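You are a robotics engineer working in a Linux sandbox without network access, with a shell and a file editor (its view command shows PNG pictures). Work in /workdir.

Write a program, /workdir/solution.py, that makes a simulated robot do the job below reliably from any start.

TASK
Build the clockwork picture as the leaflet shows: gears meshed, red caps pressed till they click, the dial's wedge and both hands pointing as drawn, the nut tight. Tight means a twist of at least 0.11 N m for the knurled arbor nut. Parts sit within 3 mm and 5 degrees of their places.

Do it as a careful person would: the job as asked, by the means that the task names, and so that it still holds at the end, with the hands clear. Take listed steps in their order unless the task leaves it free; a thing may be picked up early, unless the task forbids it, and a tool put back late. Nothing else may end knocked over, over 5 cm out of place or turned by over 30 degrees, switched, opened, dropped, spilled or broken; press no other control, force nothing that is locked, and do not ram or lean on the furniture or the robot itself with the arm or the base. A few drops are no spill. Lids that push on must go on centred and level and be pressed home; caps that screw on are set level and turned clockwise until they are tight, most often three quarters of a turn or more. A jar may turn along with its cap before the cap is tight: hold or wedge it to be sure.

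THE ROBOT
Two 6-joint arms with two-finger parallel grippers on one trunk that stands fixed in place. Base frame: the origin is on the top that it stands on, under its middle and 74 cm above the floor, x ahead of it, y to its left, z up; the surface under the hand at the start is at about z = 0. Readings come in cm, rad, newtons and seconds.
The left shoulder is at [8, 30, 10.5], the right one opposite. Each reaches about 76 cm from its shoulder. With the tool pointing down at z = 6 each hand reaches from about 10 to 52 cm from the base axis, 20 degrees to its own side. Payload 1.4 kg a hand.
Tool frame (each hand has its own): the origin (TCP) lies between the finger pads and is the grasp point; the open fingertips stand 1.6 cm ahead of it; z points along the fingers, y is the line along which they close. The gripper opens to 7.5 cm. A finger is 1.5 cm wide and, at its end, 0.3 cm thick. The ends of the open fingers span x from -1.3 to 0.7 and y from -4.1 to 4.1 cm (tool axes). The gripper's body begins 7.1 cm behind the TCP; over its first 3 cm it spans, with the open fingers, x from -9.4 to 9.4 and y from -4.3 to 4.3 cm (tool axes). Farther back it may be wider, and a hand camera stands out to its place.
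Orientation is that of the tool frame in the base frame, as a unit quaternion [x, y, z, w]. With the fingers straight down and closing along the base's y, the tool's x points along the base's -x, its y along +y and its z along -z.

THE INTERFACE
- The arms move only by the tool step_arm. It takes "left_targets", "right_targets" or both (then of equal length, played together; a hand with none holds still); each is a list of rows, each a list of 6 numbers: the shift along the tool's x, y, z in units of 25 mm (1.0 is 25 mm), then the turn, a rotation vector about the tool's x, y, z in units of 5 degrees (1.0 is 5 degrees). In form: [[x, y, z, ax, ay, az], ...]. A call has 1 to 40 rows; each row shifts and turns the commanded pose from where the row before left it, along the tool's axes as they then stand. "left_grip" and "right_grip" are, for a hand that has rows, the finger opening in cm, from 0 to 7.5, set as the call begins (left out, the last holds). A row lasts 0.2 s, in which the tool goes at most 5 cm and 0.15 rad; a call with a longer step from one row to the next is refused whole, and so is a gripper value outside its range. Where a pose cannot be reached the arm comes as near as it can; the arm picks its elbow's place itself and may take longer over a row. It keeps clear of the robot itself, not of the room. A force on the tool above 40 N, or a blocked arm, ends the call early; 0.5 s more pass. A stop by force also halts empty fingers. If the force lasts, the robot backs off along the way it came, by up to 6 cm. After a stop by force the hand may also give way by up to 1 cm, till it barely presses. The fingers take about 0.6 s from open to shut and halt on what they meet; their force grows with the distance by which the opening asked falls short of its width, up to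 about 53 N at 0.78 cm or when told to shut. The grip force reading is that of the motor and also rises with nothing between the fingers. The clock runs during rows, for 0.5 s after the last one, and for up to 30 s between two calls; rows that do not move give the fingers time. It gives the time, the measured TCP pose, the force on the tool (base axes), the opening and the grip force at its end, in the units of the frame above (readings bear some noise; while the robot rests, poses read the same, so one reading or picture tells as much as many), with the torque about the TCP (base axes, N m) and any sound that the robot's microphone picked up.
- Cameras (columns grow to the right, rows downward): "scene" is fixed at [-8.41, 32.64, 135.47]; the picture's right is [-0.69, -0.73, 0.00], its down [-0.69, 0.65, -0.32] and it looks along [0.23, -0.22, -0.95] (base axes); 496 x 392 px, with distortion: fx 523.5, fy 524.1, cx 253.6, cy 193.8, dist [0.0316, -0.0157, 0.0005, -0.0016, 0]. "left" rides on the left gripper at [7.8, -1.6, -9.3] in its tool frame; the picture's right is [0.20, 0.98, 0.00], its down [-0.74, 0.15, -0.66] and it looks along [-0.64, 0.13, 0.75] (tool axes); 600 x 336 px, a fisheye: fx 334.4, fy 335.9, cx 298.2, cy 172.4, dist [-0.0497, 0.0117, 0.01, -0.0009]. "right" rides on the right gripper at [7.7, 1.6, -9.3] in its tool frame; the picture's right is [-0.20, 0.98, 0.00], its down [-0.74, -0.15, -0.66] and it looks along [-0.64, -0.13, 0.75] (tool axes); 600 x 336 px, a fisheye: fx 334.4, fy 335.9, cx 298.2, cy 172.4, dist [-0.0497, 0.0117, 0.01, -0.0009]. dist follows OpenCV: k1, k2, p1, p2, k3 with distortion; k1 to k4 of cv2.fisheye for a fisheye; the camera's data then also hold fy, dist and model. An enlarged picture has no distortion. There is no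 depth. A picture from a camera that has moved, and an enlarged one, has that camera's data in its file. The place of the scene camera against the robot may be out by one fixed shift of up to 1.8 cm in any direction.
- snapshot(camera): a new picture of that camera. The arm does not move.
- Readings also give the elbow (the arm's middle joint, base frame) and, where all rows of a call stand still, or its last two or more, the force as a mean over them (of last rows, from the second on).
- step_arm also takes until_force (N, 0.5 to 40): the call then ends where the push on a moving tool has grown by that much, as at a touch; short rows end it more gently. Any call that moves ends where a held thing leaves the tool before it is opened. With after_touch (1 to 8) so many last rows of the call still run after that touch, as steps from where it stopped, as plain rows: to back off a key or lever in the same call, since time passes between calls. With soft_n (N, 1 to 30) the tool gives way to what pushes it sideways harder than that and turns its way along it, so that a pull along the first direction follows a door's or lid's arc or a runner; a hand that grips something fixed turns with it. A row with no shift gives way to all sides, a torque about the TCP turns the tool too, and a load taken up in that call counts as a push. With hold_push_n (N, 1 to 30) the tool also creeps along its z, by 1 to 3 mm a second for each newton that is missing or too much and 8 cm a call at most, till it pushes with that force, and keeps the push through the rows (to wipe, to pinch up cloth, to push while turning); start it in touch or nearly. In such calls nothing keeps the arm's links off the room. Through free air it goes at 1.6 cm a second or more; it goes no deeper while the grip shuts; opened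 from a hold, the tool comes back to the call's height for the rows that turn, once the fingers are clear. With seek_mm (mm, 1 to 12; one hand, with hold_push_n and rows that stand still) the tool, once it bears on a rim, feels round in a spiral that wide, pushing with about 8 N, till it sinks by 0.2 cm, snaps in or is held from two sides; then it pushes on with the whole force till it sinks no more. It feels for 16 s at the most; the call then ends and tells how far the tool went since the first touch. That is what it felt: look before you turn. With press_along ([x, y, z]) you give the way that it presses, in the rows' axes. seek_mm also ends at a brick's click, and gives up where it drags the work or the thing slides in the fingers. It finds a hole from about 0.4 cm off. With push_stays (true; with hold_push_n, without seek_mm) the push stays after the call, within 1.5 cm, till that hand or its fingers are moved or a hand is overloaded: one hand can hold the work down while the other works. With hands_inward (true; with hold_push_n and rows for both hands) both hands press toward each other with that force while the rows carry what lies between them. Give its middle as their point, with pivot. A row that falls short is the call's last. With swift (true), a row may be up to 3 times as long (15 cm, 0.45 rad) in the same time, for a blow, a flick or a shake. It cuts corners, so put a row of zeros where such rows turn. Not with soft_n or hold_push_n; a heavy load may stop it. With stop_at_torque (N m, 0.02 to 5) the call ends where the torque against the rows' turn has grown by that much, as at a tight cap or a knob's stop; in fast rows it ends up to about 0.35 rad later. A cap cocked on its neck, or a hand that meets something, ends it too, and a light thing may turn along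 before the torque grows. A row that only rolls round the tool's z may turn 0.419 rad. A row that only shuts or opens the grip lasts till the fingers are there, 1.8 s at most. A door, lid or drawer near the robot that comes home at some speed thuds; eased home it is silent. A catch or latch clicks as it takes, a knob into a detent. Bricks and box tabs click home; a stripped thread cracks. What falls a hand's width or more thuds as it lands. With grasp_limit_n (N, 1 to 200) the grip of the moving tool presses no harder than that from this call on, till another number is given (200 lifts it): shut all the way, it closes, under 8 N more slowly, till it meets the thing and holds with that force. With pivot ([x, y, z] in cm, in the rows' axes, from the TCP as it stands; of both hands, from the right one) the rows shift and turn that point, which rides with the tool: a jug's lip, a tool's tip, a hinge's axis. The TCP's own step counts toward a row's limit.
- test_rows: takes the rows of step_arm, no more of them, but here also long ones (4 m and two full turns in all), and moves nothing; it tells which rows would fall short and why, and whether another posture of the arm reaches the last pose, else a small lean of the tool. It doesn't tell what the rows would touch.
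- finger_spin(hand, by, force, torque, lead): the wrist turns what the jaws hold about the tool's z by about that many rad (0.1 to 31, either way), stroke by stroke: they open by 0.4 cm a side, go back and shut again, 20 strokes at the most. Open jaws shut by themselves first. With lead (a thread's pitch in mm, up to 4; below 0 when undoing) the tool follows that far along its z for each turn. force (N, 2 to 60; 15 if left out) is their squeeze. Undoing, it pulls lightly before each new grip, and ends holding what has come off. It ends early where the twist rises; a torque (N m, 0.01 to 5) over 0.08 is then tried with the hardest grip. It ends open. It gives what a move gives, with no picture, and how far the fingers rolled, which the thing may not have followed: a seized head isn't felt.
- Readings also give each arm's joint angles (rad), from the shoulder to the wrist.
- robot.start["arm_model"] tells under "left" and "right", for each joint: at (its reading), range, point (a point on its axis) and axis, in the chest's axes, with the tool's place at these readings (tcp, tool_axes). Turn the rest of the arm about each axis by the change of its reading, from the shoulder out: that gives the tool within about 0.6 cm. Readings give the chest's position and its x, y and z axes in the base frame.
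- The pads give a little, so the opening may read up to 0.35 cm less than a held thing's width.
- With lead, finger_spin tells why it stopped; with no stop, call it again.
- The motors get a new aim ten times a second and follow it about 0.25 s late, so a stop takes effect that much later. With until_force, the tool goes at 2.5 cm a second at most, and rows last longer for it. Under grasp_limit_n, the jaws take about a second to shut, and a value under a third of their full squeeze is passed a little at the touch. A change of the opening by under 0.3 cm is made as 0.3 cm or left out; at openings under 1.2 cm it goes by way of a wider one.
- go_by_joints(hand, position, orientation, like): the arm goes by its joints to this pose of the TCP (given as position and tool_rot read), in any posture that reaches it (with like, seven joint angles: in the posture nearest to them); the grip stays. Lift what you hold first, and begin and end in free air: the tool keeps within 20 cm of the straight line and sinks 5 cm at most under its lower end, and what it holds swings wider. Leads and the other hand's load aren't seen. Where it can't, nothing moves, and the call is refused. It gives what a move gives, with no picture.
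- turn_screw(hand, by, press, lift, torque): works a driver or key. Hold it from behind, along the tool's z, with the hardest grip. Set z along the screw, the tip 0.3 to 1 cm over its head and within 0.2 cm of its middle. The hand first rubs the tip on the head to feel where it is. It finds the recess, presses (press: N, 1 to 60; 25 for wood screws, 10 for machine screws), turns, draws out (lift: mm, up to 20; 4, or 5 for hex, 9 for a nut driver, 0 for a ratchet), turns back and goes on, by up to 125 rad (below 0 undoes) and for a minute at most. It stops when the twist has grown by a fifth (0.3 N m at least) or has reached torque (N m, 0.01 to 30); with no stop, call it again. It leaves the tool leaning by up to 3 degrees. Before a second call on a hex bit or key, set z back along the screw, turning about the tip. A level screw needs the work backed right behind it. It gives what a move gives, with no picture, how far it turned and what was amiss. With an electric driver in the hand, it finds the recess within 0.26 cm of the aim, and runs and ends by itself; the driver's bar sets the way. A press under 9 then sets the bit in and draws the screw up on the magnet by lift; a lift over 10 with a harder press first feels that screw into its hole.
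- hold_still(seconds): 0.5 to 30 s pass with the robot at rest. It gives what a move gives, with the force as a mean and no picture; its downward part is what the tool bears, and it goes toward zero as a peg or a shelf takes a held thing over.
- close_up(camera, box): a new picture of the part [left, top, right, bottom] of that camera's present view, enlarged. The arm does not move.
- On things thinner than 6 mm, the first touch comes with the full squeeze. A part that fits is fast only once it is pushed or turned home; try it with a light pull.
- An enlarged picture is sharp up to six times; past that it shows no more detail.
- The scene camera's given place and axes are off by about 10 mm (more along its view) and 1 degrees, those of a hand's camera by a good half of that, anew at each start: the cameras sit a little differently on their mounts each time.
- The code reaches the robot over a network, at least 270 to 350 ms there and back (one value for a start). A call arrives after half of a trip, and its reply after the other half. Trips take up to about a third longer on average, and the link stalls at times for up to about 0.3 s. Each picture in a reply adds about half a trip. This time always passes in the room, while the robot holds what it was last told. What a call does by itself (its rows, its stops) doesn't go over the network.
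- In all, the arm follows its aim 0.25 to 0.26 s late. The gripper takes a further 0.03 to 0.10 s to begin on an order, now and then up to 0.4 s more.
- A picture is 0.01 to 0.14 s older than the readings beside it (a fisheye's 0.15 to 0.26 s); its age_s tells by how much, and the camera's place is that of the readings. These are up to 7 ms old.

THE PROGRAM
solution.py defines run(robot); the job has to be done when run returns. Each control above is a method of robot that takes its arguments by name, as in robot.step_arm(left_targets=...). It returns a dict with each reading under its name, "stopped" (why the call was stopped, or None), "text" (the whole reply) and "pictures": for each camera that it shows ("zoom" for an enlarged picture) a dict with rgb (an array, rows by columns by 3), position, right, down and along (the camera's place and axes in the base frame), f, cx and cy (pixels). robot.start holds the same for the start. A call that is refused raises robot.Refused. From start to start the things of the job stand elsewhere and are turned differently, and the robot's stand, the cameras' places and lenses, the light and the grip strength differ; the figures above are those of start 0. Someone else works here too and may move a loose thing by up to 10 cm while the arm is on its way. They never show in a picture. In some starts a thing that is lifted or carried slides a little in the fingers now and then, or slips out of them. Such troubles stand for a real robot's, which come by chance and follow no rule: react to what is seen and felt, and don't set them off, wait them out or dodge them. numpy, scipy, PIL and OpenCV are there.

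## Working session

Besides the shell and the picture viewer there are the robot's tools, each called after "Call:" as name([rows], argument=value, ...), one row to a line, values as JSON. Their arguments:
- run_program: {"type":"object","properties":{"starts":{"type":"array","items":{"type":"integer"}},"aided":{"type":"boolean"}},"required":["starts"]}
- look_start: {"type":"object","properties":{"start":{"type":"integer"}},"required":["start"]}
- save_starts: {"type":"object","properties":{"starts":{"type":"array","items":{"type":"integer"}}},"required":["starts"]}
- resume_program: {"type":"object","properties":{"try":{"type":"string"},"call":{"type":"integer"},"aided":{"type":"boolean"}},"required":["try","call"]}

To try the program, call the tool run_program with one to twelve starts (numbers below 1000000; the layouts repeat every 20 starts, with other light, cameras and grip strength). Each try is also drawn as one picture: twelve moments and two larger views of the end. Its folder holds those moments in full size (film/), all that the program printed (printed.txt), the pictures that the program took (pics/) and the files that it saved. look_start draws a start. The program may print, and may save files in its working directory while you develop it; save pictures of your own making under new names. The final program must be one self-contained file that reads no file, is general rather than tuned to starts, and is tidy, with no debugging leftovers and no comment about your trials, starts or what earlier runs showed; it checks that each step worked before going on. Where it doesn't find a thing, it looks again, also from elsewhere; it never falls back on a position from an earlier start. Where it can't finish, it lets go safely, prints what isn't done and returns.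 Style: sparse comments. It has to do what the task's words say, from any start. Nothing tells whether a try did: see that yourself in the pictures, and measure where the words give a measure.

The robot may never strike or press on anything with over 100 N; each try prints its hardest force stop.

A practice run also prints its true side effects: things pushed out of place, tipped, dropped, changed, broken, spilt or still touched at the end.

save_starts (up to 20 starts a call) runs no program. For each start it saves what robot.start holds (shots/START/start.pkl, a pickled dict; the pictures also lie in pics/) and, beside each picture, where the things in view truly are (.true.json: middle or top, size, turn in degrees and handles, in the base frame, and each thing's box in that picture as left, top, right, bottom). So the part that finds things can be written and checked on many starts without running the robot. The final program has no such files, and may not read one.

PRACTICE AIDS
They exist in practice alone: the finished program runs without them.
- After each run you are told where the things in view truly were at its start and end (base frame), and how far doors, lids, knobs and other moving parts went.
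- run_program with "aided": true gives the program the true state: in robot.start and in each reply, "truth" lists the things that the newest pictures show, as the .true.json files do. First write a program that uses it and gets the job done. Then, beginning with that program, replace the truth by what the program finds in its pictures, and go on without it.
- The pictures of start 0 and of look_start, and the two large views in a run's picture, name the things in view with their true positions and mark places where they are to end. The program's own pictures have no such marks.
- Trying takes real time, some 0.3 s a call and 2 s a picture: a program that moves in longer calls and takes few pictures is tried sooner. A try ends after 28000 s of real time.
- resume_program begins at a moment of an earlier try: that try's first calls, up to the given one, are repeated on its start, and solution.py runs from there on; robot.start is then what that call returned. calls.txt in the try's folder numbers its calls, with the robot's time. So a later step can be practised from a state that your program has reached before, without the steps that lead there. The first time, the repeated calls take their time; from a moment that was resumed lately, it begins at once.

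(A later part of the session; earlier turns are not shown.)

```bash
cd /workdir && cat src/bench.py
```

```text
from search import *

GOOD = 0.55
CARRY_HEIGHT, EMPTY_HEIGHT = 8.6, 10.5
SLATE_BOX = [110, 10, 490, 250]


class Part:
    def __init__(self, kind, pose):
        self.kind, self.pose = kind, pose
        self.in_hand = None

    @property
    def middle(self):
        return apply(self.pose, [0, 0, self.kind.height / 2])

    @property
    def tilt(self):
        return angle(self.pose[:3, 2], UP)


class Bench:
    """What is known of the table: the slate, the loose parts, the fitted parts and the free places."""

    def __init__(self, robot):
        self.left, self.right = self.arms = Arm(robot, "left"), Arm(robot, "right")
        self.slate = None
        self.loose, self.fitted, self.floor = [], [], {}
        self.doubt = np.diag([(1.3 * DEG) ** 2] * 12 + [0.0] * 3)

    def learn(self, arm, seen):
        """A Kalman step on the joints' offsets and the slate's place, from the slate as a camera sees it."""
        found = arm.eye @ seen
        if self.slate is None or gap(found, self.slate)[0] > 1.5 or gap(found, self.slate)[1] > 8 * DEG:
            self.slate = frame(rot_z(heading(found[:3, 0])), [*found[:2, 3], SLATE_TOP])
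            self.doubt[12:, 12:] += np.diag([9, 9, 0.02])
        self.doubt += np.diag([(0.05 * DEG) ** 2] * 12 + [1e-3, 1e-3, 1e-6])
        state = np.r_[self.left.offsets, self.right.offsets, self.slate[:2, 3], heading(self.slate[:3, 0])]
        first = 6 * self.arms.index(arm)

        def miss(x):
            sighted = frame(rot_z(x[14]), [*x[12:14], SLATE_TOP]) @ inv(arm.mount @ seen)
            modelled = arm.corrected(x[first:first + 6])
            return np.r_[sighted[:3, 3] - modelled[:3, 3], rotvec(sighted[:3, :3] @ modelled[:3, :3].T)]

        error = miss(state)
        J = np.array([miss(state + step) - error for step in 1e-4 * np.eye(15)]).T / 1e-4
        gain = self.doubt @ J.T @ np.linalg.inv(J @ self.doubt @ J.T + np.diag([0.2] * 3 + [0.5 * DEG] * 3) ** 2)
        state -= gain @ error
        self.doubt -= gain @ J @ self.doubt
        log("learn", arm.side, error[:3], error[3:] / DEG, "->", miss(state)[:3], miss(state)[3:] / DEG, state[first:first + 6] / DEG, state[12:14], state[14] / DEG)
        self.slate = frame(rot_z(state[14]), [*state[12:14], SLATE_TOP])
        for each, offsets in zip(self.arms, (state[:6], state[6:12])):
            each.offsets, each.tool = offsets, each.corrected(offsets)

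    def cover(self, arm, slate=None, but=None, load=True):
        """What stands in the camera's way."""
        to_camera = inv(arm.eye)
        slate = to_camera @ self.slate if slate is None else slate
        poses = [(slate @ p.pose, p) for p in self.fitted] + [(to_camera @ p.pose, p) for p in self.loose]
        return screen(arm.solids(load) + [(T, piece) for T, p in poses if p is not but and norm(T[:3, 3]) < 35
                                          for piece in p.kind.solids])

    def sight(self, arm, last=None):
        """The slate's pose as this arm's camera has it from where it is."""
        view = arm.picture(SLATE_BOX)
        T = inv(arm.eye) @ (self.slate if last is None else last)
        hidden = self.cover(arm, T)
        found = fit([view], SLATE, T, (5, 3, 2, 2), hidden, limit=900)
        if last is None or found.score < 0.7:
            seeds = [view.edge_map(T[2, 3]).search(SLATE, shifted(T, [0, 0, d]), 2, hidden) for d in (-0.5, 0, 0.5)]
            for seed in sorted(seeds, key=lambda f: -f.score)[:2]:
                other = fit([view], SLATE, seed.T, (9, 6, 4, 3, 2, 2), self.cover(arm, seed.T), limit=900)
                found = max(found, other, key=lambda f: f.score)
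        log("sight", found.score, found.count, gap(found.T, T)[0])
        if found.score < GOOD or found.count < 40:
            found = Overview(arm).slate()
            log("sight wide", found.score, found.count)
            if found.score < 0.5 or found.count < 40:
                raise Setback("the slate is not where it was")
            last = None
        if last is None:
            self.learn(arm, found.T)
        return arm.eye @ found.T

    def stand_back(self, arm, height=13.0):
        way = 1 if arm is self.left else -1
        if abs(arm.chain.polar(arm.tool)[1] - way * 0.5) > 0.1 or arm.tool[2, 3] < height - 1:
            arm.travel(arm.chain.pose(22, way * 0.5, height), height=EMPTY_HEIGHT)

    def make_way(self, arm):
        self.stand_back(self.right if arm is self.left else self.left)

    def find_slate(self, arm):
        """Looks at the slate from several sides, which also shows how the arm's joints are out."""
        way, sightings = 1 if arm is self.left else -1, 0
        self.make_way(arm)
        for radius, azimuth, height, roll in ((24, -45, 16, 0), (29, -25, 12, -70), (27, -62, 12, 45),
                                              (22, -65, 16, 0), (22, -20, 16, 0), (22, 15, 16, 0)):
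            arm.travel(arm.chain.pose(radius, way * azimuth * DEG, height, way * roll * DEG), height=EMPTY_HEIGHT,
                       grip=0 if arm.measured else 7.5)
            if not arm.measured:
                arm.measured = arm.find_fingers()
                arm.grip(0)
            picture = Overview(arm)
            found = picture.slate()
            log("slate", found.score, found.count)
            if arm.measured and found.score > 0.5 and found.count > 120:
                self.learn(arm, found.T)
                sightings += 1
            if sightings == 3:
                return
        if not sightings:
            raise Setback("the slate was not found")

    def on_slate(self, points, margin=0.0):
        return (np.abs(apply(inv(self.slate), points)[..., :2]) < np.array([13.5, 8.5]) + margin).all(-1)

    def everything(self):
        return self.loose + [Part(p.kind, self.slate @ p.pose) for p in self.fitted]

    def missing(self, kind):
        return sum(p.kind is kind for p in self.loose + self.fitted) < (len(AXLES) if kind is CAP else 1)

    def remember(self, kind, pose):
        part = Part(kind, pose)
        self.loose = [p for p in self.loose
                      if p.kind is not kind or kind is CAP and norm(p.middle - part.middle) > 1.5] + [part]
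        return part

    def is_fitted(self, part):
        return any(p.kind is part.kind and norm(apply(self.slate, p.middle) - part.middle) < 1.2 for p in self.fitted)

    def scan(self, arm, kinds, thorough, tried):
        """Takes a wide picture and looks closely at each place where one of these parts may lie."""
        picture = Overview(arm)
        self.floor.update(picture.floor())
        eye = picture.eye[:3, 3]
        for kind in kinds:
            least = 0.25 if thorough else 0.4 if kind.large else 0.55
            spots = picture.spots(kind, kind.colour, least)[:8 if kind is CAP else 4]
            if thorough and kind.colour != "pale":
                spots += picture.spots(kind, "pale", 0.4)[:3]
            for spot in spots:
                if self.on_slate(spot, -0.5):
                    spot = eye + (spot - eye) * (eye[2] - 2.5) / (eye[2] - spot[2])
                known = any(norm((p.middle - spot)[:2]) < (p.kind.radius if p.kind.large and not (
                    kind is CAP and self.on_slate(spot)) else 1.3) for p in self.everything())
                if known or not (self.missing(kind) or kind is CAP) or min(
                        norm(spot - a.chain.base) for a in self.arms) > 54 or self.on_slate(spot) and not thorough:
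                    continue
                if sum(k is kind and norm(p - spot) < 1.5 for k, p in tried) > thorough:
                    continue
                view = picture.view if kind.large else arm.zoom(apply(inv(arm.eye), spot), kind.radius + 1)
                found = locate(view, kind, picture.eye, spot, 1.5 if kind.large else 0.8, picture.hidden)
                part = Part(kind, picture.eye @ found.T)
                log("scan", kind.name, spot, found.score, found.count, part.pose[:3, 3], part.tilt / DEG)
                if found.score > GOOD and found.count > 35 and not self.is_fitted(part):
                    self.remember(kind, part.pose)
                elif not picture.hidden(apply(inv(picture.eye), spot + ring(kind.radius, 6) @ np.eye(2, 3))).any():
                    tried.append((kind, spot))

    def survey(self, arm, kinds, roll=90, shift=0, thorough=False):
        way, tried = 1 if arm is self.left else -1, []
        self.make_way(arm)
        for azimuth in np.arange(-55, 70, 28) + shift:
            arm.travel(arm.chain.pose(28 if roll else 24, way * azimuth * DEG, 14, way * roll * DEG),
                       height=EMPTY_HEIGHT, grip=0)
            self.scan(arm, kinds, thorough, tried)
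            if thorough and any(p.kind in kinds for p in self.loose):
                return

    def hunt(self, kind, near=None):
        """Finds a loose part of this kind: round the place where it was last, then all over the table."""
        def found():
            return [p for p in self.loose if p.kind is kind]

        arms = self.arms if kind in GEARS.values() else self.arms[::-1]
        if near is not None:
            arm = min(self.arms, key=lambda a: norm(near - a.chain.base))
            radius, azimuth, tried = norm((near - arm.chain.base)[:2]), heading(near - arm.chain.base), []
            self.make_way(arm)
            for side in (-1, 1, 0):
                if not found():
                    at = np.clip(radius, 20, 31) if side else np.clip(radius - 7, 16, 25)
                    arm.travel(arm.chain.pose(at, azimuth - side * 9 / at, 14, side * 80 * DEG), height=EMPTY_HEIGHT,
                               grip=0)
                    self.scan(arm, [kind], True, tried)
        for roll, shift in ((90, 12), (0, -5), (-90, 30)):
            for arm in arms:
                if not found():
                    self.survey(arm, [kind], roll, shift, True)
        if not found():
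            raise Setback(f"no loose {kind.name} was found")
```

```bash
cd /workdir && cat src/plan.py && cat src/fit.py
```

```text
from bench import *

NO_WAY = 1000.0


class Planner:
    """Rates tool poses by reach and by room, and picks grasps and places from many candidates."""

    def __init__(self, bench):
        self.bench = bench

    def posts(self, but):
        """Everything to keep clear of, as upright cylinders: x, y, radius, top."""
        bench, out = self.bench, [(0, 0, 8, 60)]
        for part in bench.everything():
            kind, top = part.kind, part.middle[2] + part.kind.height / 2
            if kind.pointed and not kind.large:
                out += [(*apply(part.pose, [0, y, 0])[:2], 0.5, apply(part.pose, [0, y, 0.2])[2])
                        for y in (1.4, kind.radius - 0.4)]
            if part is not but:
                out.append((*part.middle[:2], kind.width / 2, top))
                if kind.large:
                    out.append((*part.middle[:2], kind.radius, part.pose[2, 3] + 0.6))
        out += [(*apply(bench.slate, [*at, 0])[:2], 0.4, SLATE_TOP + top)
                for at, top in [(at, PIN_TOP) for at in AXLES.values()] + [(ARBOR, ARBOR_TOP)]
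                if but is None or norm(apply(bench.slate, [*at, 0])[:2] - but.middle[:2]) > 0.6]
        parts = np.array(out)
        cloth = np.array([at for at, room in bench.floor.items() if room < 0 and at[0] % 2 + at[1] % 2 == 0] + [(0, 0)])
        cloth = cloth[(norm(cloth[:, None] - parts[:, :2], axis=2) > parts[:, 2] + 2).all(1)]
        depth = (norm(cloth[:, None] - cloth, axis=2) < 3).sum(1)
        return np.vstack([parts, np.c_[cloth, np.ones(len(cloth)), 0.6 * depth][depth > 4]])

    def rate(self, arm, T, opening, lift, but=None):
        """The cost of having the tool at each of the poses T and lift cm behind them."""
        slack = np.minimum(arm.slack(T), arm.slack(T @ frame(p=(0, 0, -lift))))
        camera = norm((T @ arm.mount)[:, :2, 3] - arm.chain.base[:2], axis=1)
        cost = 12 * ramp(-slack, -0.2, 0) ** 2 + 8 * np.maximum(0, 11.5 - camera)
        cost[(slack < 0.025) | (camera < 8) | (norm(T[:, :2, 3] - arm.chain.base[:2], axis=1) < 10.5)] = NO_WAY
        live = np.flatnonzero(cost < NO_WAY)
        y = opening / 2
        fingers = [(x, s * (y + out), z) for z, back, thick in ((TIP, -0.57, 0.3), (0.3, -1.4, 0.55), (-1, -2.2, 0.8))
                   for x in (0.55, 0, back) for s in (-1, 1) for out in (0, thick)]
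        body = [(x, s * 4.3, z) for x in (-9.4, -4, 3, 9.4) for s in (-1, 0, 1) for z in (-7.1, -10.5)]
        body += [(x, s * (y + 3.3), -7) for x in (-7, 0.5) for s in (-1, 1)] + [(-4.2, s * (y + 1), -4) for s in (-1, 1)]
        X = np.einsum("nij,kj->nki", T[live, :3, :3], np.array(fingers + body)) + T[live, None, :3, 3]
        wanted = np.r_[np.full(len(fingers), 0.35), np.full(len(body), 1.5)]
        room = np.where(self.bench.on_slate(X, 0.3), X[..., 2] - SLATE_TOP, 9)
        room[:, :len(fingers)] += 0.2
        room[:, len(fingers):] = np.minimum(room, X[..., 2] - 0.6)[:, len(fingers):]
        for x0, y0, radius, top in self.posts(but):
            if len(live) and norm(T[live, :2, 3] - [x0, y0], axis=1).min() < radius + 16:
                room = np.minimum(room, np.maximum(np.hypot(X[..., 0] - x0, X[..., 1] - y0) - radius,
                                                   X[..., 2] - top + 0.2))
        back = np.maximum(apply(self.bench.slate, box(27, 17) @ np.eye(2, 3))[:, 0].max(), T[live, 0, 3]) + 3
        behind = (X[..., 0] - back[:, None] - 0.33 * X[..., 2]).max(1, initial=0)
        cost[live] += 40 * np.maximum(1 - room / wanted, 0).max(1) + 3 * behind
        return cost

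    def grasps(self, part):
        """Ways to take a part, as tool poses in its frame, with their costs."""
        kind, up = part.kind, part.pose[2, :3]
        poses, costs = [], []
        for turn in np.arange(0, 360, 30 if kind is NUT else 10) * DEG:
            for lean in np.arange(-180, 180, 10) * DEG if kind is CAP else np.arange(-30, 31, 10) * DEG:
                R = rot_z(turn) @ rot([0, lean, 0]) @ DOWN
                slope, steep = abs(R[:, 1] @ up), -R[:, 2] @ up
                if steep < np.cos(42 * DEG) or part.tilt > 45 * DEG and slope > 0.13:
                    continue
                if part.tilt > 45 * DEG:
                    middle = np.array([0, 0, 0.6])
                    depth = (height_over_ground(kind, up, middle) - 0.25 - 0.57 * abs(R[:, 0] @ up)) / steep
                elif abs(lean) < 31 * DEG:
                    sink = 0 if kind.large else max(0, 1.1 * slope - 0.1)
                    middle, depth = np.array([0, 0, kind.tip + sink + 0.57 * abs(np.sin(lean)) + 0.3 * np.cos(lean)]), 0.3
                else:
                    continue
                poses.append(frame(R, middle + (min(depth, 0.6) - TIP) * R[:, 2]))
                costs.append(abs(lean) / DEG + (10 if kind.large else 60) * slope + 8 * np.arccos(min(steep, 1)))
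        return np.array(poses), np.array(costs)

    def seatings(self, arm, kind, seats, hold):
        """The cost of each grasp in hold at each of the seats."""
        T = (self.bench.slate @ seats[None] @ hold[:, None]).reshape(-1, 4, 4)
        target = Part(kind, self.bench.slate @ seats[0])
        lift = (ARBOR_TOP if norm(seats[0, :2, 3] - ARBOR) < 1 else PIN_TOP) + 0.5 - seats[0, 2, 3]
        roll = wrap(np.arctan2(-T[:, 0, 1], T[:, 1, 1]) - heading(target.middle - arm.chain.base))
        cost = self.rate(arm, T, kind.width + 0.8, lift, target) + 2 * np.abs(roll)
        return cost.reshape(len(hold), len(seats))

    def choose(self, part, seats):
        """The arm and the grasp for a part, and whether they can take it straight to its seat."""
        poses, base = self.grasps(part)
        lean = np.arccos(np.clip(-poses[:, 2, 2], -1, 1))
        straight = np.flatnonzero(lean < (1 if part.kind is NUT else 11) * DEG)
        options = []
        for arm in self.bench.arms:
            if norm(part.middle - arm.chain.base) > 58:
                continue
            T = part.pose @ poses
            roll = wrap(np.arctan2(-T[:, 0, 1], T[:, 1, 1]) - heading(part.middle - arm.chain.base))
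            cost = base + self.rate(arm, T, opening_for(part.kind), 1.8, part) + np.abs(roll)
            options.append((cost.min() + 60, arm, poses[cost.argmin()], False))
            usable = straight[cost[straight] < NO_WAY]
            if len(usable):
                usable = usable[np.argsort(cost[usable])[:60 if part.kind.pointed else 5]]
                total = cost[usable] + self.seatings(arm, part.kind, seats, poses[usable]).min(1)
                options.append((total.min(), arm, poses[usable[total.argmin()]], True))
        cost, arm, hold, direct = min(options, key=lambda o: o[0], default=(NO_WAY, None, None, False))
        log("choose", part.kind.name, [(round(o[0]), o[1].side[0], o[3]) for o in options])
        if cost >= NO_WAY:
            raise Setback(f"the {part.kind.name} is out of reach")
        return arm, hold, direct

    def halfway(self, arm, part, seats):
        """A tool pose that sets the held part down where, and as, it is better to take."""
        bench, kind = self.bench, part.kind
        seat = bench.slate @ seats[0]
        finisher = min(bench.arms, key=lambda a: norm(seat[:3, 3] - a.chain.base))
        need = (kind.radius if kind.large or kind.pointed else 1.2) + 0.8
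        spots = np.array([(*at, 0.0) for at, room in bench.floor.items() if room > need]).reshape(-1, 3)
        posts = self.posts(None)
        clear = (norm(spots[:, None, :2] - posts[:, :2], axis=2) - posts[:, 2]).min(1, initial=9)
        keep = (clear > need + 0.5) & (bench.on_slate(spots, -need) | ~bench.on_slate(spots, need + 1.5))
        spots, clear = spots[keep], clear[keep]
        spots[bench.on_slate(spots), 2] = SLATE_TOP
        mine, theirs = (norm((spots - a.chain.base)[:, :2], axis=1) for a in (arm, finisher))
        slant = angle(part.in_hand[:3, 2], -UP)
        upright = slant < 72 * DEG
        penalty = 0.7 * np.maximum(0, 9 - clear) + 0.05 * norm(spots - part.middle, axis=1)
        if slant > 35 * DEG:
            penalty += 1.5 * np.abs(mine - 23)
        else:
            penalty += 2 * (np.maximum(0, np.maximum(mine, theirs) - 34) + np.maximum(0, 20 - np.minimum(mine, theirs)))
        chosen = []
        for k in np.argsort(penalty):
            if len(chosen) < 8 and all(norm(spots[k] - spots[other]) > 3.5 for other in chosen):
                chosen.append(k)
        level = turn_onto(part.in_hand[:3, 2], -UP).T if slant < 35 * DEG else None
        leans = [level] if level is not None else [rot([0, a, 0]).T for a in np.arange(-40, 41, 5) * DEG]
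        poses, costs = [], []
        for k in chosen:
            outward = heading(spots[k] - arm.chain.base)
            for lean in leans:
                for roll in np.arange(-110, 111, 10) * DEG:
                    R = rot_z(outward + roll) @ DOWN @ lean.T
                    rest = R @ part.in_hand[:3, :3]
                    tilt = angle(rest[:, 2], UP) / DEG
                    if tilt < 33:
                        cost = 0.3 * tilt + 3 * kind.pointed * abs(wrap(heading(rest[:, 0]) - heading(seat[:3, 0])))
                    elif abs(tilt - 90) < 22:
                        cost = 80 + 0.3 * abs(tilt - 90) + 40 * abs(np.cos(heading(rest[:, 2]) - outward))
                    elif tilt > 170:
                        cost = 200
                    else:
                        continue
                    origin = spots[k] + UP * height_over_ground(kind, rest[2], np.zeros(3))
                    poses.append(frame(rest, origin) @ inv(part.in_hand))
                    costs.append(cost + penalty[k] + 0.5 * abs(roll))
        if poses:
            costs = costs + self.rate(arm, np.array(poses), kind.width + 1, 2.0)
            log("halfway", slant / DEG, upright, len(spots), costs.min(), arm.chain.polar(poses[costs.argmin()]))
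            if costs.min() < NO_WAY:
                return poses[costs.argmin()]
        raise Setback(f"there is no free place for the {kind.name}")


def height_over_ground(kind, up, point):
    """How high a point of a part is over the part's lowest point, with up given in the part's frame."""
    rims = [(0.8, 0), (0.8, 1.1), (0.5, 1.32), (0, 1.4)] if kind is CAP else [(kind.width / 2, 0)]
    return point @ up - min(z * up[2] - r * np.hypot(*up[:2]) for r, z in rims)


def opening_for(kind):
    return min(7.5, kind.width + (1.7 if kind.large else 1.2))
from geo import *


class Shape:
    """Edges of a rigid thing in its own frame, and a height map that says what hides them."""

    def __init__(self):
        self.rows, self.soft, self.cones = [], [], []
        self.heights = None

    def outline(self, poly, z, face=1, step=0.12, colour=(0, 0, 0), wall=True, trim=0.0):
        """Edge of a level face. The polygon runs anticlockwise round the material."""
        for a, b in zip(poly, np.roll(poly, -1, axis=0)):
            length = norm(b - a)
            t = (b - a) / length
            n = max(1, round((length - 2 * trim) / step))
            side = [t[1], -t[0], 0] if wall else [0, 0, face]
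            for s in trim + (np.arange(n) + 0.5) / n * (length - 2 * trim):
                self.rows.append([*(a + s * t), z, *t, 0, 0, 0, face, *side, *colour])

    def circle(self, r, z, at=(0, 0), face=1, hole=False, step=0.12):
        way = -1 if hole else 1
        for d in ring(1, max(12, round(2 * np.pi * r / step))):
            side = [0, 0, face] if hole else [*d, 0]
            self.rows.append([*(at + r * d), z, -way * d[1], way * d[0], 0, 0, 0, face, *side, 0, 0, 0])

    def lathe(self, profile, step=0.07):
        """A convex body of revolution, given as (radius, height) from the bottom's middle to the top's."""
        profile = np.array(profile, float)
        along = unit(np.diff(profile, axis=0))
        for (r, z), s, t in zip(profile[1:-1], along, along[1:]):
            for d in ring(1, max(12, round(2 * np.pi * r / step))):
                row = [*(r * d), z, -d[1], d[0], 0, *(s[1] * d), -s[0], *(t[1] * d), -t[0], 0, 0, 0]
                (self.rows if s @ t < 0.8 else self.soft).append(row)
        self.cones += [(np.zeros(2), *a, *b) for a, b in zip(profile, profile[1:]) if b[1] > a[1] + 0.01]

    def barrel(self, r, z0, z1, at=(0, 0)):
        self.cones.append((np.array(at, float), r, z0, r, z1))

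    def corners(self, poly, z0, z1, step=0.15):
        for before, a, after in zip(np.roll(poly, 1, axis=0), poly, np.roll(poly, -1, axis=0)):
            s, t = unit(a - before), unit(after - a)
            for z in np.arange(z0 + step, z1 - step / 2, step):
                self.rows.append([*a, z, 0, 0, 1, s[1], -s[0], 0, t[1], -t[0], 0, 0, 0, 0])

    def line(self, a, b, step=0.12):
        a, b = np.array(a, float), np.array(b, float)
        n = max(1, round(norm(b - a) / step))
        for s in (np.arange(n) + 0.5) / n:
            self.rows.append([*(a + s * (b - a)), *unit(b - a), 1, 0, 0, 0, 0, -1, 0, 0, 0])

    def solid(self, layers, radius):
        self.span, self.cell = radius + 0.2, 0.02
        n = int(2 * self.span / self.cell)
        self.heights = np.full((n, n), -9, np.float32)
        for poly, z in layers:
            cv2.fillPoly(self.heights, [np.round((poly + self.span) / self.cell * 16).astype(np.int32)], z, shift=4)
        self.heights = cv2.erode(self.heights, np.ones((5, 5), np.uint8))
        self.top = max(z for _, z in layers)

    def done(self):
        self.rows, self.soft = np.array(self.rows, float), np.array(self.soft, float).reshape(-1, 15)
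        return self

    def hides(self, X, eye):
        if self.heights is None or eye[2] < self.top:
            return np.zeros(len(X), bool)
        ray = (eye - X) / np.maximum(eye[2] - X[:, 2:], 1e-3)
        rise = np.maximum(self.top - X[:, 2:], 0) * np.linspace(0.05, 1, 14)
        Q = X[:, None] + ray[:, None] * rise[..., None]
        ij = np.clip(((Q[..., :2] + self.span) / self.cell + 0.5).astype(int), 0, len(self.heights) - 1)
        return (self.heights[ij[..., 1], ij[..., 0]] > Q[..., 2] + 0.02).any(axis=1)

    def visible(self, T):
        """Points, tangents and colour steps of the edges that a camera sees, with T the thing in its frame."""
        eye = inv(T)[:3, 3]
        facing = [[(e[:, k:k + 3] * unit(eye - e[:, :3])).sum(1) for k in (6, 9)] for e in (self.rows, self.soft)]
        e = np.vstack([self.rows[np.maximum(*facing[0]) > 0.08], self.soft[np.multiply(*facing[1]) < 0]])
        X, D, C = [e[:, :3]], [e[:, 3:6]], [e[:, 12:]]
        for at, r0, z0, r1, z1 in self.cones:
            d = eye[:2] - at
            cosine = (r0 + (r1 - r0) / (z1 - z0) * (eye[2] - z0)) / (norm(d) + 1e-9)
            n = round(np.hypot(r1 - r0, z1 - z0) / 0.08)
            for way in (-1, 1) if abs(cosine) < 0.97 and n else ():
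                a = heading(d) + way * np.arccos(cosine)
                ends = np.array([[at[0] + r * np.cos(a), at[1] + r * np.sin(a), z] for r, z in ((r0, z0), (r1, z1))])
                X.append(ends[0] + (np.arange(n)[:, None] + 0.5) / n * (ends[1] - ends[0]))
                D.append(np.tile(way * unit(ends[1] - ends[0]), (n, 1)))
                C.append(np.zeros((n, 3)))
        X, D, C = np.vstack(X), np.vstack(D), np.vstack(C)
        keep = ~self.hides(X, eye)
        return X[keep], D[keep], C[keep]


def hull(points):
    return np.unique(ConvexHull(points).equations.round(4), axis=0)


def prism(poly, z0, z1):
    return hull(np.vstack([np.c_[poly, np.full(len(poly), z)] for z in (z0, z1)]))


def screen(solids):
    """A test for points in the camera frame that lie behind any of the (pose, hull) solids."""
    planes = [np.c_[eq[:, :3] @ T[:3, :3].T, eq[:, 3] - eq[:, :3] @ T[:3, :3].T @ T[:3, 3] - 0.06] for T, eq in solids]

    def hidden(P):
        out = np.zeros(len(P), bool)
        for eq in planes:
            rate = P @ eq[:, :3].T
            t = -eq[:, 3] / np.where(rate == 0, 1e-9, rate)
            out |= np.where(rate < 0, t, 0).max(axis=1) < np.minimum(np.where(rate < 0, 1, t).min(axis=1), 1)
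        return out

    return hidden


class View:
    """An enlarged picture, which is a plain pinhole image."""

    def __init__(self, picture):
        self.rgb = picture["rgb"]
        self.f = picture["f"]
        self.c = np.array([picture["cx"], picture["cy"]]) - 0.5
        self.size = np.array(self.rgb.shape[1::-1])
        raw = self.rgb.astype(np.float32)
        self.fine = cv2.GaussianBlur(raw, (0, 0), 0.8)
        self.coarse = cv2.GaussianBlur(raw, (0, 0), 1.6)
        self.maps = {}
        self.grain = max(0.25, 1.5 * float(np.median(np.abs(np.diff(self.fine[::3], axis=1)))))

    def edge_map(self, depth, cell=0.07):
        shrink = max(1, round(cell * self.f / depth))
        if shrink not in self.maps:
            self.maps[shrink] = EdgeMap(self, shrink)
        return self.maps[shrink]

    def project(self, X):
        return X[..., :2] / np.maximum(X[..., 2:], 0.3) * self.f + self.c

    def ray(self, uv):
        xy = (np.asarray(uv, float) - self.c) / self.f
        return np.concatenate([xy, np.ones_like(xy[..., :1])], axis=-1)

    def inside(self, uv, margin=3):
        return ((uv > margin) & (uv < self.size - 1 - margin)).all(axis=-1)

    def sample(self, uv, image=None):
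        flat = uv.reshape(len(uv), -1, 2).astype(np.float32)
        got = cv2.remap(self.fine if image is None else image, flat, None, cv2.INTER_LINEAR,
                        borderMode=cv2.BORDER_REPLICATE)
        return got.reshape(uv.shape[:-1] + got.shape[2:])

    def edges(self, uv, n, reach, colour):
        """The three strongest edges across each model edge: their offsets in pixels and their weights."""
        stride = 1.0 if reach <= 9 else 2.0
        s = np.arange(-int(reach / stride) - 2, int(reach / stride) + 3) * stride
        along = np.c_[-n[:, 1], n[:, 0]][:, None, None] * (np.array([-1.5, 0, 1.5]) * stride)[:, None]
        strip = self.sample((uv[:, None] + s[:, None] * n[:, None])[:, :, None] + along,
                            self.fine if stride == 1 else self.coarse)
        profile = strip.mean(axis=2)
        g = (profile[:, 2:] - profile[:, :-2]) / 2
        sideways = norm(strip[:, 1:-1, 2] - strip[:, 1:-1, 0], axis=2) / 3
        size = norm(g, axis=2)
        strength = np.where(colour.any(axis=1)[:, None], -(g * colour[:, None]).sum(2), size)
        a, b, c = strength[:, :-2], strength[:, 1:-1], strength[:, 2:]
        peak = (b > a) & (b >= c) & (b > 1.5 * self.grain) & (sideways[:, 1:-1] < 0.7 * size[:, 1:-1])
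        where = s[2:-2] + stride * 0.5 * (a - c) / np.minimum(a - 2 * b + c, -1e-6)
        floor = 3 * self.grain + 0.012 * profile[:, 2:-2].sum(2) / 3
        nearby = cv2.dilate(b, np.ones((1, 9), np.uint8))
        weight = np.where(peak, b * b / (b * b + floor * floor + np.maximum(nearby * nearby - 2 * b * b, 0)), 0)
        best = np.argsort(-np.where(peak, b, 0), axis=1)[:, :3]
        return np.take_along_axis(where, best, 1), np.take_along_axis(weight, best, 1)


class Fit:
    def __init__(self, T, score=0.0, count=0, info=None):
        self.T, self.score, self.count, self.info = T, score, count, info


def model_edges(view, shape, T, hidden, limit):
    X, D, C = shape.visible(T)
    P = apply(T, X)
    uv = view.project(P)
    keep = view.inside(uv) & (P[:, 2] > 2)
    if hidden is not None:
        keep[keep] = ~hidden(P[keep])
    keep = np.flatnonzero(keep)
    if len(keep) > limit:
        keep = keep[np.linspace(0, len(keep) - 1, limit).astype(int)]
    X, P, uv = X[keep], P[keep], uv[keep]
    t = unit(view.project(P + 0.01 * D[keep] @ T[:3, :3].T) - uv)
    return X, uv, np.c_[-t[:, 1], t[:, 0]], C[keep]


def fit(views, shape, T, reaches=(12, 6, 3, 2), hidden=None, prior=None, limit=500):
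    """Refines the pose T of a shape in the camera frame by drawing its edges onto those of the pictures.

    prior is (pose, 6 x 6 stiffness) over shifts and turns along the camera's axes.
    """
    result = Fit(T)
    for reach in reaches:
        parts = []
        for view in views:
            X, uv, n, colour = model_edges(view, shape, T, hidden, limit)
            if len(X) > 5:
                offsets, weights = view.edges(uv, n, max(reach, 3), colour)
                parts.append((X, n, ((uv - view.c) * n).sum(1)[:, None] + offsets, weights, np.full(len(X), view.f)))
        if not parts:
            return Fit(T)
        X, n, seen, weights, f = (np.concatenate(a) for a in zip(*parts))
        rows = np.arange(len(X))
        for sigma in reach * np.array([0.7, 0.5, 0.35, 0.3]):
            P = apply(T, X)
            xy = P[:, :2] / P[:, 2:]
            miss = seen - (f * (xy * n).sum(1))[:, None]
            pull = weights / (1 + (miss / sigma) ** 2) ** 2
            pick = pull.argmax(axis=1)
            w, r = pull[rows, pick] / max(1.0, sigma) ** 2, miss[rows, pick]
            grad = np.c_[n, -(xy * n).sum(1)] * (f / P[:, 2])[:, None]
            J = np.c_[grad, np.cross(P - T[:3, 3], grad)]
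            info = J.T @ (J * w[:, None])
            H, g = info + np.diag([3.0, 3, 3, 10, 10, 10]), J.T @ (w * r)
            if prior is not None:
                off = np.r_[prior[0][:3, 3] - T[:3, 3], rotvec(prior[0][:3, :3] @ T[:3, :3].T)]
                H, g = H + prior[1], g + prior[1] @ off
            d = np.linalg.solve(H, g)
            T = frame(rot(d[3:]) @ T[:3, :3], T[:3, 3] + d[:3])
        match = (weights * np.exp(-0.5 * (miss / max(0.9, 0.3 * reach)) ** 2)).max(axis=1)
        result = Fit(T, match.mean(), match.sum(), info)
    return result


class EdgeMap:
    """How strongly each place of a picture looks like an edge of each of 12 directions."""

    def __init__(self, view, shrink):
        self.view, self.shrink = view, shrink
        small = cv2.resize(view.fine, None, fx=1 / shrink, fy=1 / shrink, interpolation=cv2.INTER_AREA)
        gx, gy = (cv2.Sobel(small, cv2.CV_32F, a, 1 - a, scale=0.125) for a in (1, 0))
        xx, yy, xy = (gx * gx).sum(2), (gy * gy).sum(2), (gx * gy).sum(2)
        total = xx + yy + (2 + 2 * view.grain + 0.035 * small.mean(2)) ** 2
        maps = []
        for a in np.arange(12) * 2 * np.pi / 12:
            m = np.maximum(((xx - yy) * np.float32(np.cos(a)) + 2 * xy * np.float32(np.sin(a))) / total, 0)
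            maps.append(cv2.GaussianBlur(m * m, (0, 0), 0.7))
        self.maps, self.windows = np.array(maps), {}

    def search(self, shape, T, radius, hidden=None):
        """Slides a posed shape across the picture by up to radius (cm); gives the best score and pose."""
        X, uv, n, _ = model_edges(self.view, shape, T, hidden, 160)
        if len(X) < 12:
            return Fit(T)
        depth = apply(T, X)[:, 2].mean()
        reach = 4 * int(np.ceil(radius * self.view.f / depth / self.shrink / 4))
        if reach not in self.windows:
            padded = np.pad(self.maps, ((0, 0), (reach, reach + 1), (reach, reach + 1)))
            self.windows[reach] = np.lib.stride_tricks.sliding_window_view(padded, (2 * reach + 1,) * 2, (1, 2))
        at = np.round((uv + 0.5) / self.shrink - 0.5).astype(int)
        k = np.round(np.arctan2(n[:, 1], n[:, 0]) / np.pi * 12).astype(int) % 12
        score = self.windows[reach][k, at[:, 1], at[:, 0]].mean(axis=0)
        i, j = np.unravel_index(score.argmax(), score.shape)
        d = np.array([j - reach, i - reach, 0]) * self.shrink * depth / self.view.f
        return Fit(shifted(T, d), score[i, j], len(X))
```

```bash
cd /workdir && cat src/search.py && cat tape.py src/devlog.py dv.py truth.py lg.py mont.py
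```

```text
from arm import *

CELL = 0.125


def ramp(x, low, high):
    return np.clip((x - low) / (high - low), 0, 1)


def disc(radius):
    n = int(radius / CELL)
    return (np.hypot(*np.mgrid[-n:n + 1, -n:n + 1]) <= radius / CELL).astype(np.float32)


class Overview:
    """A wide picture laid flat on the table, with maps of the colours that mark the parts."""

    def __init__(self, arm, height=1.2):
        self.view, self.eye, self.hidden = arm.picture(WIDE), arm.eye, screen(arm.solids())
        middle, steps = self.eye[:2, 3] + 14 * unit(self.eye[:2, 2]), np.arange(-30, 30, CELL)
        self.grid = np.stack(np.broadcast_arrays(middle[0] + steps[None], middle[1] + steps[:, None], height), -1)
        P = apply(inv(self.eye), self.grid)
        uv = self.view.project(P)
        covered = self.hidden(P[2::4, 2::4].reshape(-1, 3)).reshape(len(steps) // 4, -1)
        covered = cv2.resize(cv2.dilate(covered.astype(np.uint8), np.ones((3, 3), np.uint8)), P.shape[1::-1]) > 0
        self.seen = self.view.inside(uv) & (P[..., 2] > 5) & ~covered
        self.near = self.seen & arm.sees(P) & (norm(P, axis=-1) < 40)
        rgb = self.view.sample(uv) + 4
        sample = rgb[self.seen][::11]
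        warmth = np.log(sample[:, 0] / sample[:, 2])
        grey = (warmth > -0.1) & (sample[:, 1] > 0.6 * np.median(sample[:, 1]))
        grey &= warmth <= np.quantile(warmth[grey], 0.3)
        white = np.median(sample[grey] / sample[grey][:, 1:2], axis=0)
        r, g, b = np.moveaxis(rgb / white ** 0.8, -1, 0)
        small = cv2.resize(np.clip(rgb.max(-1), 0, 255).astype(np.uint8), None, fx=0.25, fy=0.25)
        level = rgb.max(-1) / (cv2.resize(cv2.medianBlur(small, 17), P.shape[1::-1]) + 1.0)
        redness, yellowness = (r - g) / (r + g), (g - b) / (g + b)
        cue = {"red": ramp(redness, 0.25, 0.4) * ramp(-yellowness, -0.3, -0.18),
               "copper": ramp(redness, 0.13, 0.22) * ramp(yellowness, 0.08, 0.18),
               "yellow": ramp(yellowness, 0.27, 0.42) * ramp(-redness, -0.27, -0.2),
               "blue": ramp((b - r) / (b + r), 0.05, 0.2) * ramp((b - g) / (b + g), 0.0, 0.05),
               "green": ramp(-redness, 0.06, 0.14) * ramp(yellowness, -0.06, -0.02)}
        plain = 1 - np.max(list(cue.values()), axis=0)
        cue["dark"] = ramp(-level, -0.68, -0.5) * plain
        gx, gy = (cv2.Sobel(rgb, cv2.CV_32F, a, 1 - a, scale=0.125) for a in (1, 0))
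        tensor = np.dstack([(gx * gx).sum(2), (gy * gy).sum(2), (gx * gy).sum(2)])
        tensor /= tensor[..., :1] + tensor[..., 1:2] + (3 + 0.06 * rgb.mean(2, keepdims=True)) ** 2
        self.edgy = tensor[..., 0] + tensor[..., 1] > 0.35
        xx, yy, xy = np.moveaxis(cv2.GaussianBlur(tensor * self.seen[..., None], (0, 0), 0.6 / CELL), -1, 0)
        busy = (xx + yy) / 2 - np.hypot((xx - yy) / 2, xy)
        cue["pale"] = ramp(busy, 0.015, 0.05) * ramp(level, 0.55, 0.7) * plain * ramp(-yellowness, -0.16, -0.08)
        self.cue = {name: (m * self.seen).astype(np.float32) for name, m in cue.items()}

    def spots(self, kind, colour, least):
        """Places that stand out from their surroundings as this kind of part would, the best first."""
        radius = kind.radius if kind.large else kind.width / 2
        inner, near, outer = disc(radius), disc(1.15 * radius + 0.5), disc(1.4 * radius + 1.3)
        outer -= np.pad(near, (len(outer) - len(near)) // 2)
        inner = np.pad(inner, (len(outer) - len(inner)) // 2)
        score = cv2.filter2D(self.cue[colour], -1, inner / inner.sum() - 1.5 * outer / outer.sum())
        peaks = np.argwhere((score > least) & (score >= cv2.dilate(score, np.ones((13, 13), np.uint8))) & self.near)
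        out = []
        for i, j in sorted(peaks, key=lambda ij: -score[tuple(ij)]):
            if all(norm(self.grid[i, j] - p) > 2 * radius for p in out):
                out.append(self.grid[i, j])
        return out

    def floor(self):
        """For each square centimetre in view: how far the surface round it is plain, or -1 if it is cloth."""
        cloth = cv2.blur(self.cue["yellow"] + self.cue["blue"], (9, 9)) > 0.4
        room = cv2.distanceTransform((self.seen & ~self.edgy & ~cloth).astype(np.uint8), cv2.DIST_L2, 3) * CELL
        whole = cv2.distanceTransform(self.seen.astype(np.uint8), cv2.DIST_L2, 3) * CELL > 2
        room, take = np.where(cloth, -1, room)[::4, ::4], (self.near & whole)[::4, ::4]
        return dict(zip(map(tuple, self.grid[::4, ::4][take, :2].round().astype(int).tolist()), room[take]))

    def slate(self):
        """The best fit of the slate, in the camera frame."""
        vote = cv2.resize(1.7 * self.cue["green"] - 0.7 * self.seen.astype(np.float32), None, fx=0.25, fy=0.25,
                          interpolation=cv2.INTER_AREA)
        guesses = []
        for yaw in np.arange(0, np.pi, 6 * DEG):
            stencil = np.zeros((71, 71), np.float32)
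            corners = box(*FACE) @ rot_z(yaw)[:2, :2].T / (4 * CELL) + 35
            cv2.fillPoly(stencil, [np.round(corners * 16).astype(np.int32)], 1, shift=4)
            score = cv2.filter2D(vote, -1, stencil / stencil.sum(), borderType=cv2.BORDER_CONSTANT)
            i, j = np.unravel_index(score.argmax(), score.shape)
            guesses.append((score[i, j], frame(rot_z(yaw), [*self.grid[4 * i + 2, 4 * j + 2, :2], SLATE_TOP])))
        best = Fit(np.eye(4))
        for score, guess in sorted(guesses, key=lambda g: -g[0])[:6]:
            if score > 0.25 and best.score < 0.6:
                T = inv(self.eye) @ guess
                prior = T, np.diag([1, 1, 1, 300, 300, 300])
                T = fit([self.view], SLATE_BORDER, T, (40, 30, 16, 8, 4), self.hidden, prior).T
                for turn in (0, np.pi):
                    found = fit([self.view], SLATE, T @ frame(rot_z(turn)), (4, 3, 2), self.hidden, limit=900)
                    best = max(best, found, key=lambda f: f.score)
        return best


def postures(kind):
    """The ways that a part may lie, as groups of rotations, the likeliest group first."""
    def leaning(tilt, n):
        return [rot([*axis, 0]) for axis in ring(tilt * DEG, n)]

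    if kind is CAP:
        return [[np.eye(3), DOWN] + leaning(22, 6) + leaning(90, 16) + leaning(150, 8)]
    step = 15 * DEG if kind.period > np.pi and kind is not DIAL else min(0.26 / kind.radius, kind.period / 3)
    yaws = [rot_z(a) for a in np.arange(0, kind.period, step)]
    tilts = [leaning(9, 6), leaning(17, 10)] if kind.large else [leaning(17, 6), leaning(32, 10)]
    return [[tilt @ yaw for tilt in group for yaw in yaws] for group in [[np.eye(3)]] + tilts]


def refine(view, kind, seeds, hidden, keep, prior=None):
    pixel = view.f / seeds[0].T[2, 3]
    reaches = np.maximum(pixel * np.array([0.16, 0.1, 0.06, 0.04, 0.025]), [4, 3, 3, 2, 2])
    seeds = sorted(seeds, key=lambda f: -f.score)[:keep]
    return max((fit([view], kind.shape, seed.T, reaches, hidden, prior) for seed in seeds), key=lambda f: f.score)


def locate(view, kind, eye, middle, radius, hidden, sure=0.62):
    """The best fit, in the camera frame, of a part that lies anyhow near the given point."""
    P = apply(inv(eye), middle)
    edges, best = view.edge_map(P[2]), Fit(frame(p=P))
    depths = (-0.9, 0, 0.9) if kind.large and kind is not DIAL else (0,)
    for group in postures(kind):
        seeds = [edges.search(kind.shape, frame(R, P + d * unit(P) - R[:, 2] * kind.height / 2), radius, hidden)
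                 for R in eye[:3, :3].T @ np.array(group) for d in depths]
        found = refine(view, kind, seeds, hidden, 6 if kind is CAP else 4)
        if abs((eye @ found.T)[2, 3] - middle[2]) < 3:
            best = max(best, found, key=lambda f: f.score)
        if best.score > sure:
            break
    return best


def track(view, kind, T, radius, hidden, prior=None):
    """The best fit of a part that lies nearly at the pose T of the camera frame."""
    edges = view.edge_map(T[2, 3])
    seeds = [edges.search(kind.shape, shifted(T, d * unit(T[:3, 3])), radius, hidden) for d in (-0.3, 0, 0.3)]
    return max(refine(view, kind, seeds, hidden, 1, prior), refine(view, kind, [Fit(T)], hidden, 1, prior),
               key=lambda f: f.score)
import pickle,time,sys,cv2,numpy as np
def pack(r):
    r=dict(r)
    if 'pictures' in r: r['pictures']={k:{**p,'rgb':cv2.imencode('.png',p['rgb'],[cv2.IMWRITE_PNG_COMPRESSION,1])[1]} for k,p in r['pictures'].items()}
    return r
def unpack(r):
    r=dict(r)
    if 'pictures' in r: r['pictures']={k:{**p,'rgb':cv2.imdecode(p['rgb'],cv2.IMREAD_COLOR)} for k,p in r['pictures'].items()}
    return r
class Tape:
    def __init__(s,robot):
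        s.robot=robot; s.start=robot.start; s.Refused=robot.Refused; s.f=open('tape.pkl','wb'); s.n=0; s.last=robot.start; s.truth=robot.start.get('truth')
        pickle.dump(('start',{},pack(s.start)),s.f)
    def __getattr__(s,name):
        def call(**kw):
            try: r=getattr(s.robot,name)(**kw)
            except s.Refused as e:
                pickle.dump((name,kw,{'refused':str(e)}),s.f); s.n+=1; raise
            s.n+=1; s.last=r; s.truth=r.get('truth',s.truth); pickle.dump((name,kw,pack(r)),s.f); s.f.flush(); return r
        return call
def read(run):
    import glob
    out=[]
    with open(glob.glob(f'/workdir/runs/{run}*/tape.pkl')[0] if '_' not in run else f'/workdir/runs/{run}/tape.pkl','rb') as f:
        while True:
            try: out.append(pickle.load(f))
            except (EOFError,pickle.UnpicklingError): return out
class Done(BaseException): pass
class Replay:
    class Refused(Exception): pass
    def __init__(s,run,stop=10**9):
        s.calls=read(run); s.start=unpack(s.calls[0][2]); s.n=0; s.stop=stop; s.truth=s.start.get('truth'); s.last=s.start
    def __getattr__(s,name):
        def call(**kw):
            s.n+=1
            if s.n>=len(s.calls) or s.n>s.stop: raise Done('end')
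            if s.calls[s.n][0]!=name: raise Done(f'diverged at {s.n}: {name} vs {s.calls[s.n][0]}')
            r=s.calls[s.n][2]
            if 'refused' in r: raise s.Refused(r['refused'])
            s.last=r; s.truth=r.get('truth',s.truth); return unpack(r)
        return call
import numpy as np, time
robot=None
def fmt(a):
    if isinstance(a,(float,np.floating)): return f'{a:.2f}'
    if isinstance(a,np.ndarray): return '['+' '.join(f'{v:.2f}' for v in a.ravel())+']'
    return str(a)
def log(*a): print(robot.n if robot else '',*map(fmt,a))
def extra(r):
    return ' | '.join(l for l in r['text'].split('\n') if not l.startswith(('time:','left_','right_','chest','left joints','right joints','truth')))[:400]
import sys; sys.path.insert(0,'/workdir/src')
from lg import *
from fit import *
def draw(view,shape,T,hidden=None,im=None,col=(0,255,255),k=1):
    if im is None: im=cv2.resize(view.rgb[...,::-1],None,fx=k,fy=k,interpolation=cv2.INTER_CUBIC)
    X,uv,n,C=model_edges(view,shape,T,hidden,5000)
    for u in uv: cv2.circle(im,tuple(np.round(((u+.5)*k-.5)*16).astype(int)),10,col,-1,cv2.LINE_AA,4)
    return im
def camT(p): return frame(np.linalg.svd(np.c_[p['right'],p['down'],p['along']])[0]@np.linalg.svd(np.c_[p['right'],p['down'],p['along']])[2],p['position'])
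def ortho(view,T,x0,x1,y0,y1,res,z=0):
    xs=np.arange(x0,x1,res)+res/2; ys=np.arange(y1,y0,-res)-res/2
    G=np.stack(np.broadcast_arrays(xs[None],ys[:,None],z),-1)
    return view.sample(view.project(apply(T,G)),view.rgb)
import json,pickle
def things(s):
    T={}
    for c in ['scene','left','right']:
        for t in json.load(open(f'/workdir/shots/{s}/pics/000_{c}.true.json'))['things']:
            k=(t['name'],tuple(t['centre']))
            if k not in T: T[k]=t
    return list(T.values())
import pickle,sys,cv2
from mont import mont
def load(r): return pickle.load(open(f'/workdir/runs/{r}/log.pkl','rb'))
def bgr(p): return p['rgb'][...,::-1].copy()
import sys, cv2, numpy as np
def mont(ims, cols, out, scale=1.0):
    h=max(i.shape[0] for i in ims); w=max(i.shape[1] for i in ims)
    rows=(len(ims)+cols-1)//cols
    M=np.zeros((rows*h,cols*w,3),np.uint8)
    for k,i in enumerate(ims):
        M[k//cols*h:k//cols*h+i.shape[0],k%cols*w:k%cols*w+i.shape[1]]=i
    if scale!=1: M=cv2.resize(M,None,fx=scale,fy=scale,interpolation=cv2.INTER_AREA if scale<1 else cv2.INTER_CUBIC)
    cv2.imwrite(out,M)
if __name__=='__main__':
    mont([cv2.imread(f) for f in sys.argv[4:]],int(sys.argv[2]),sys.argv[1],float(sys.argv[3]))
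```

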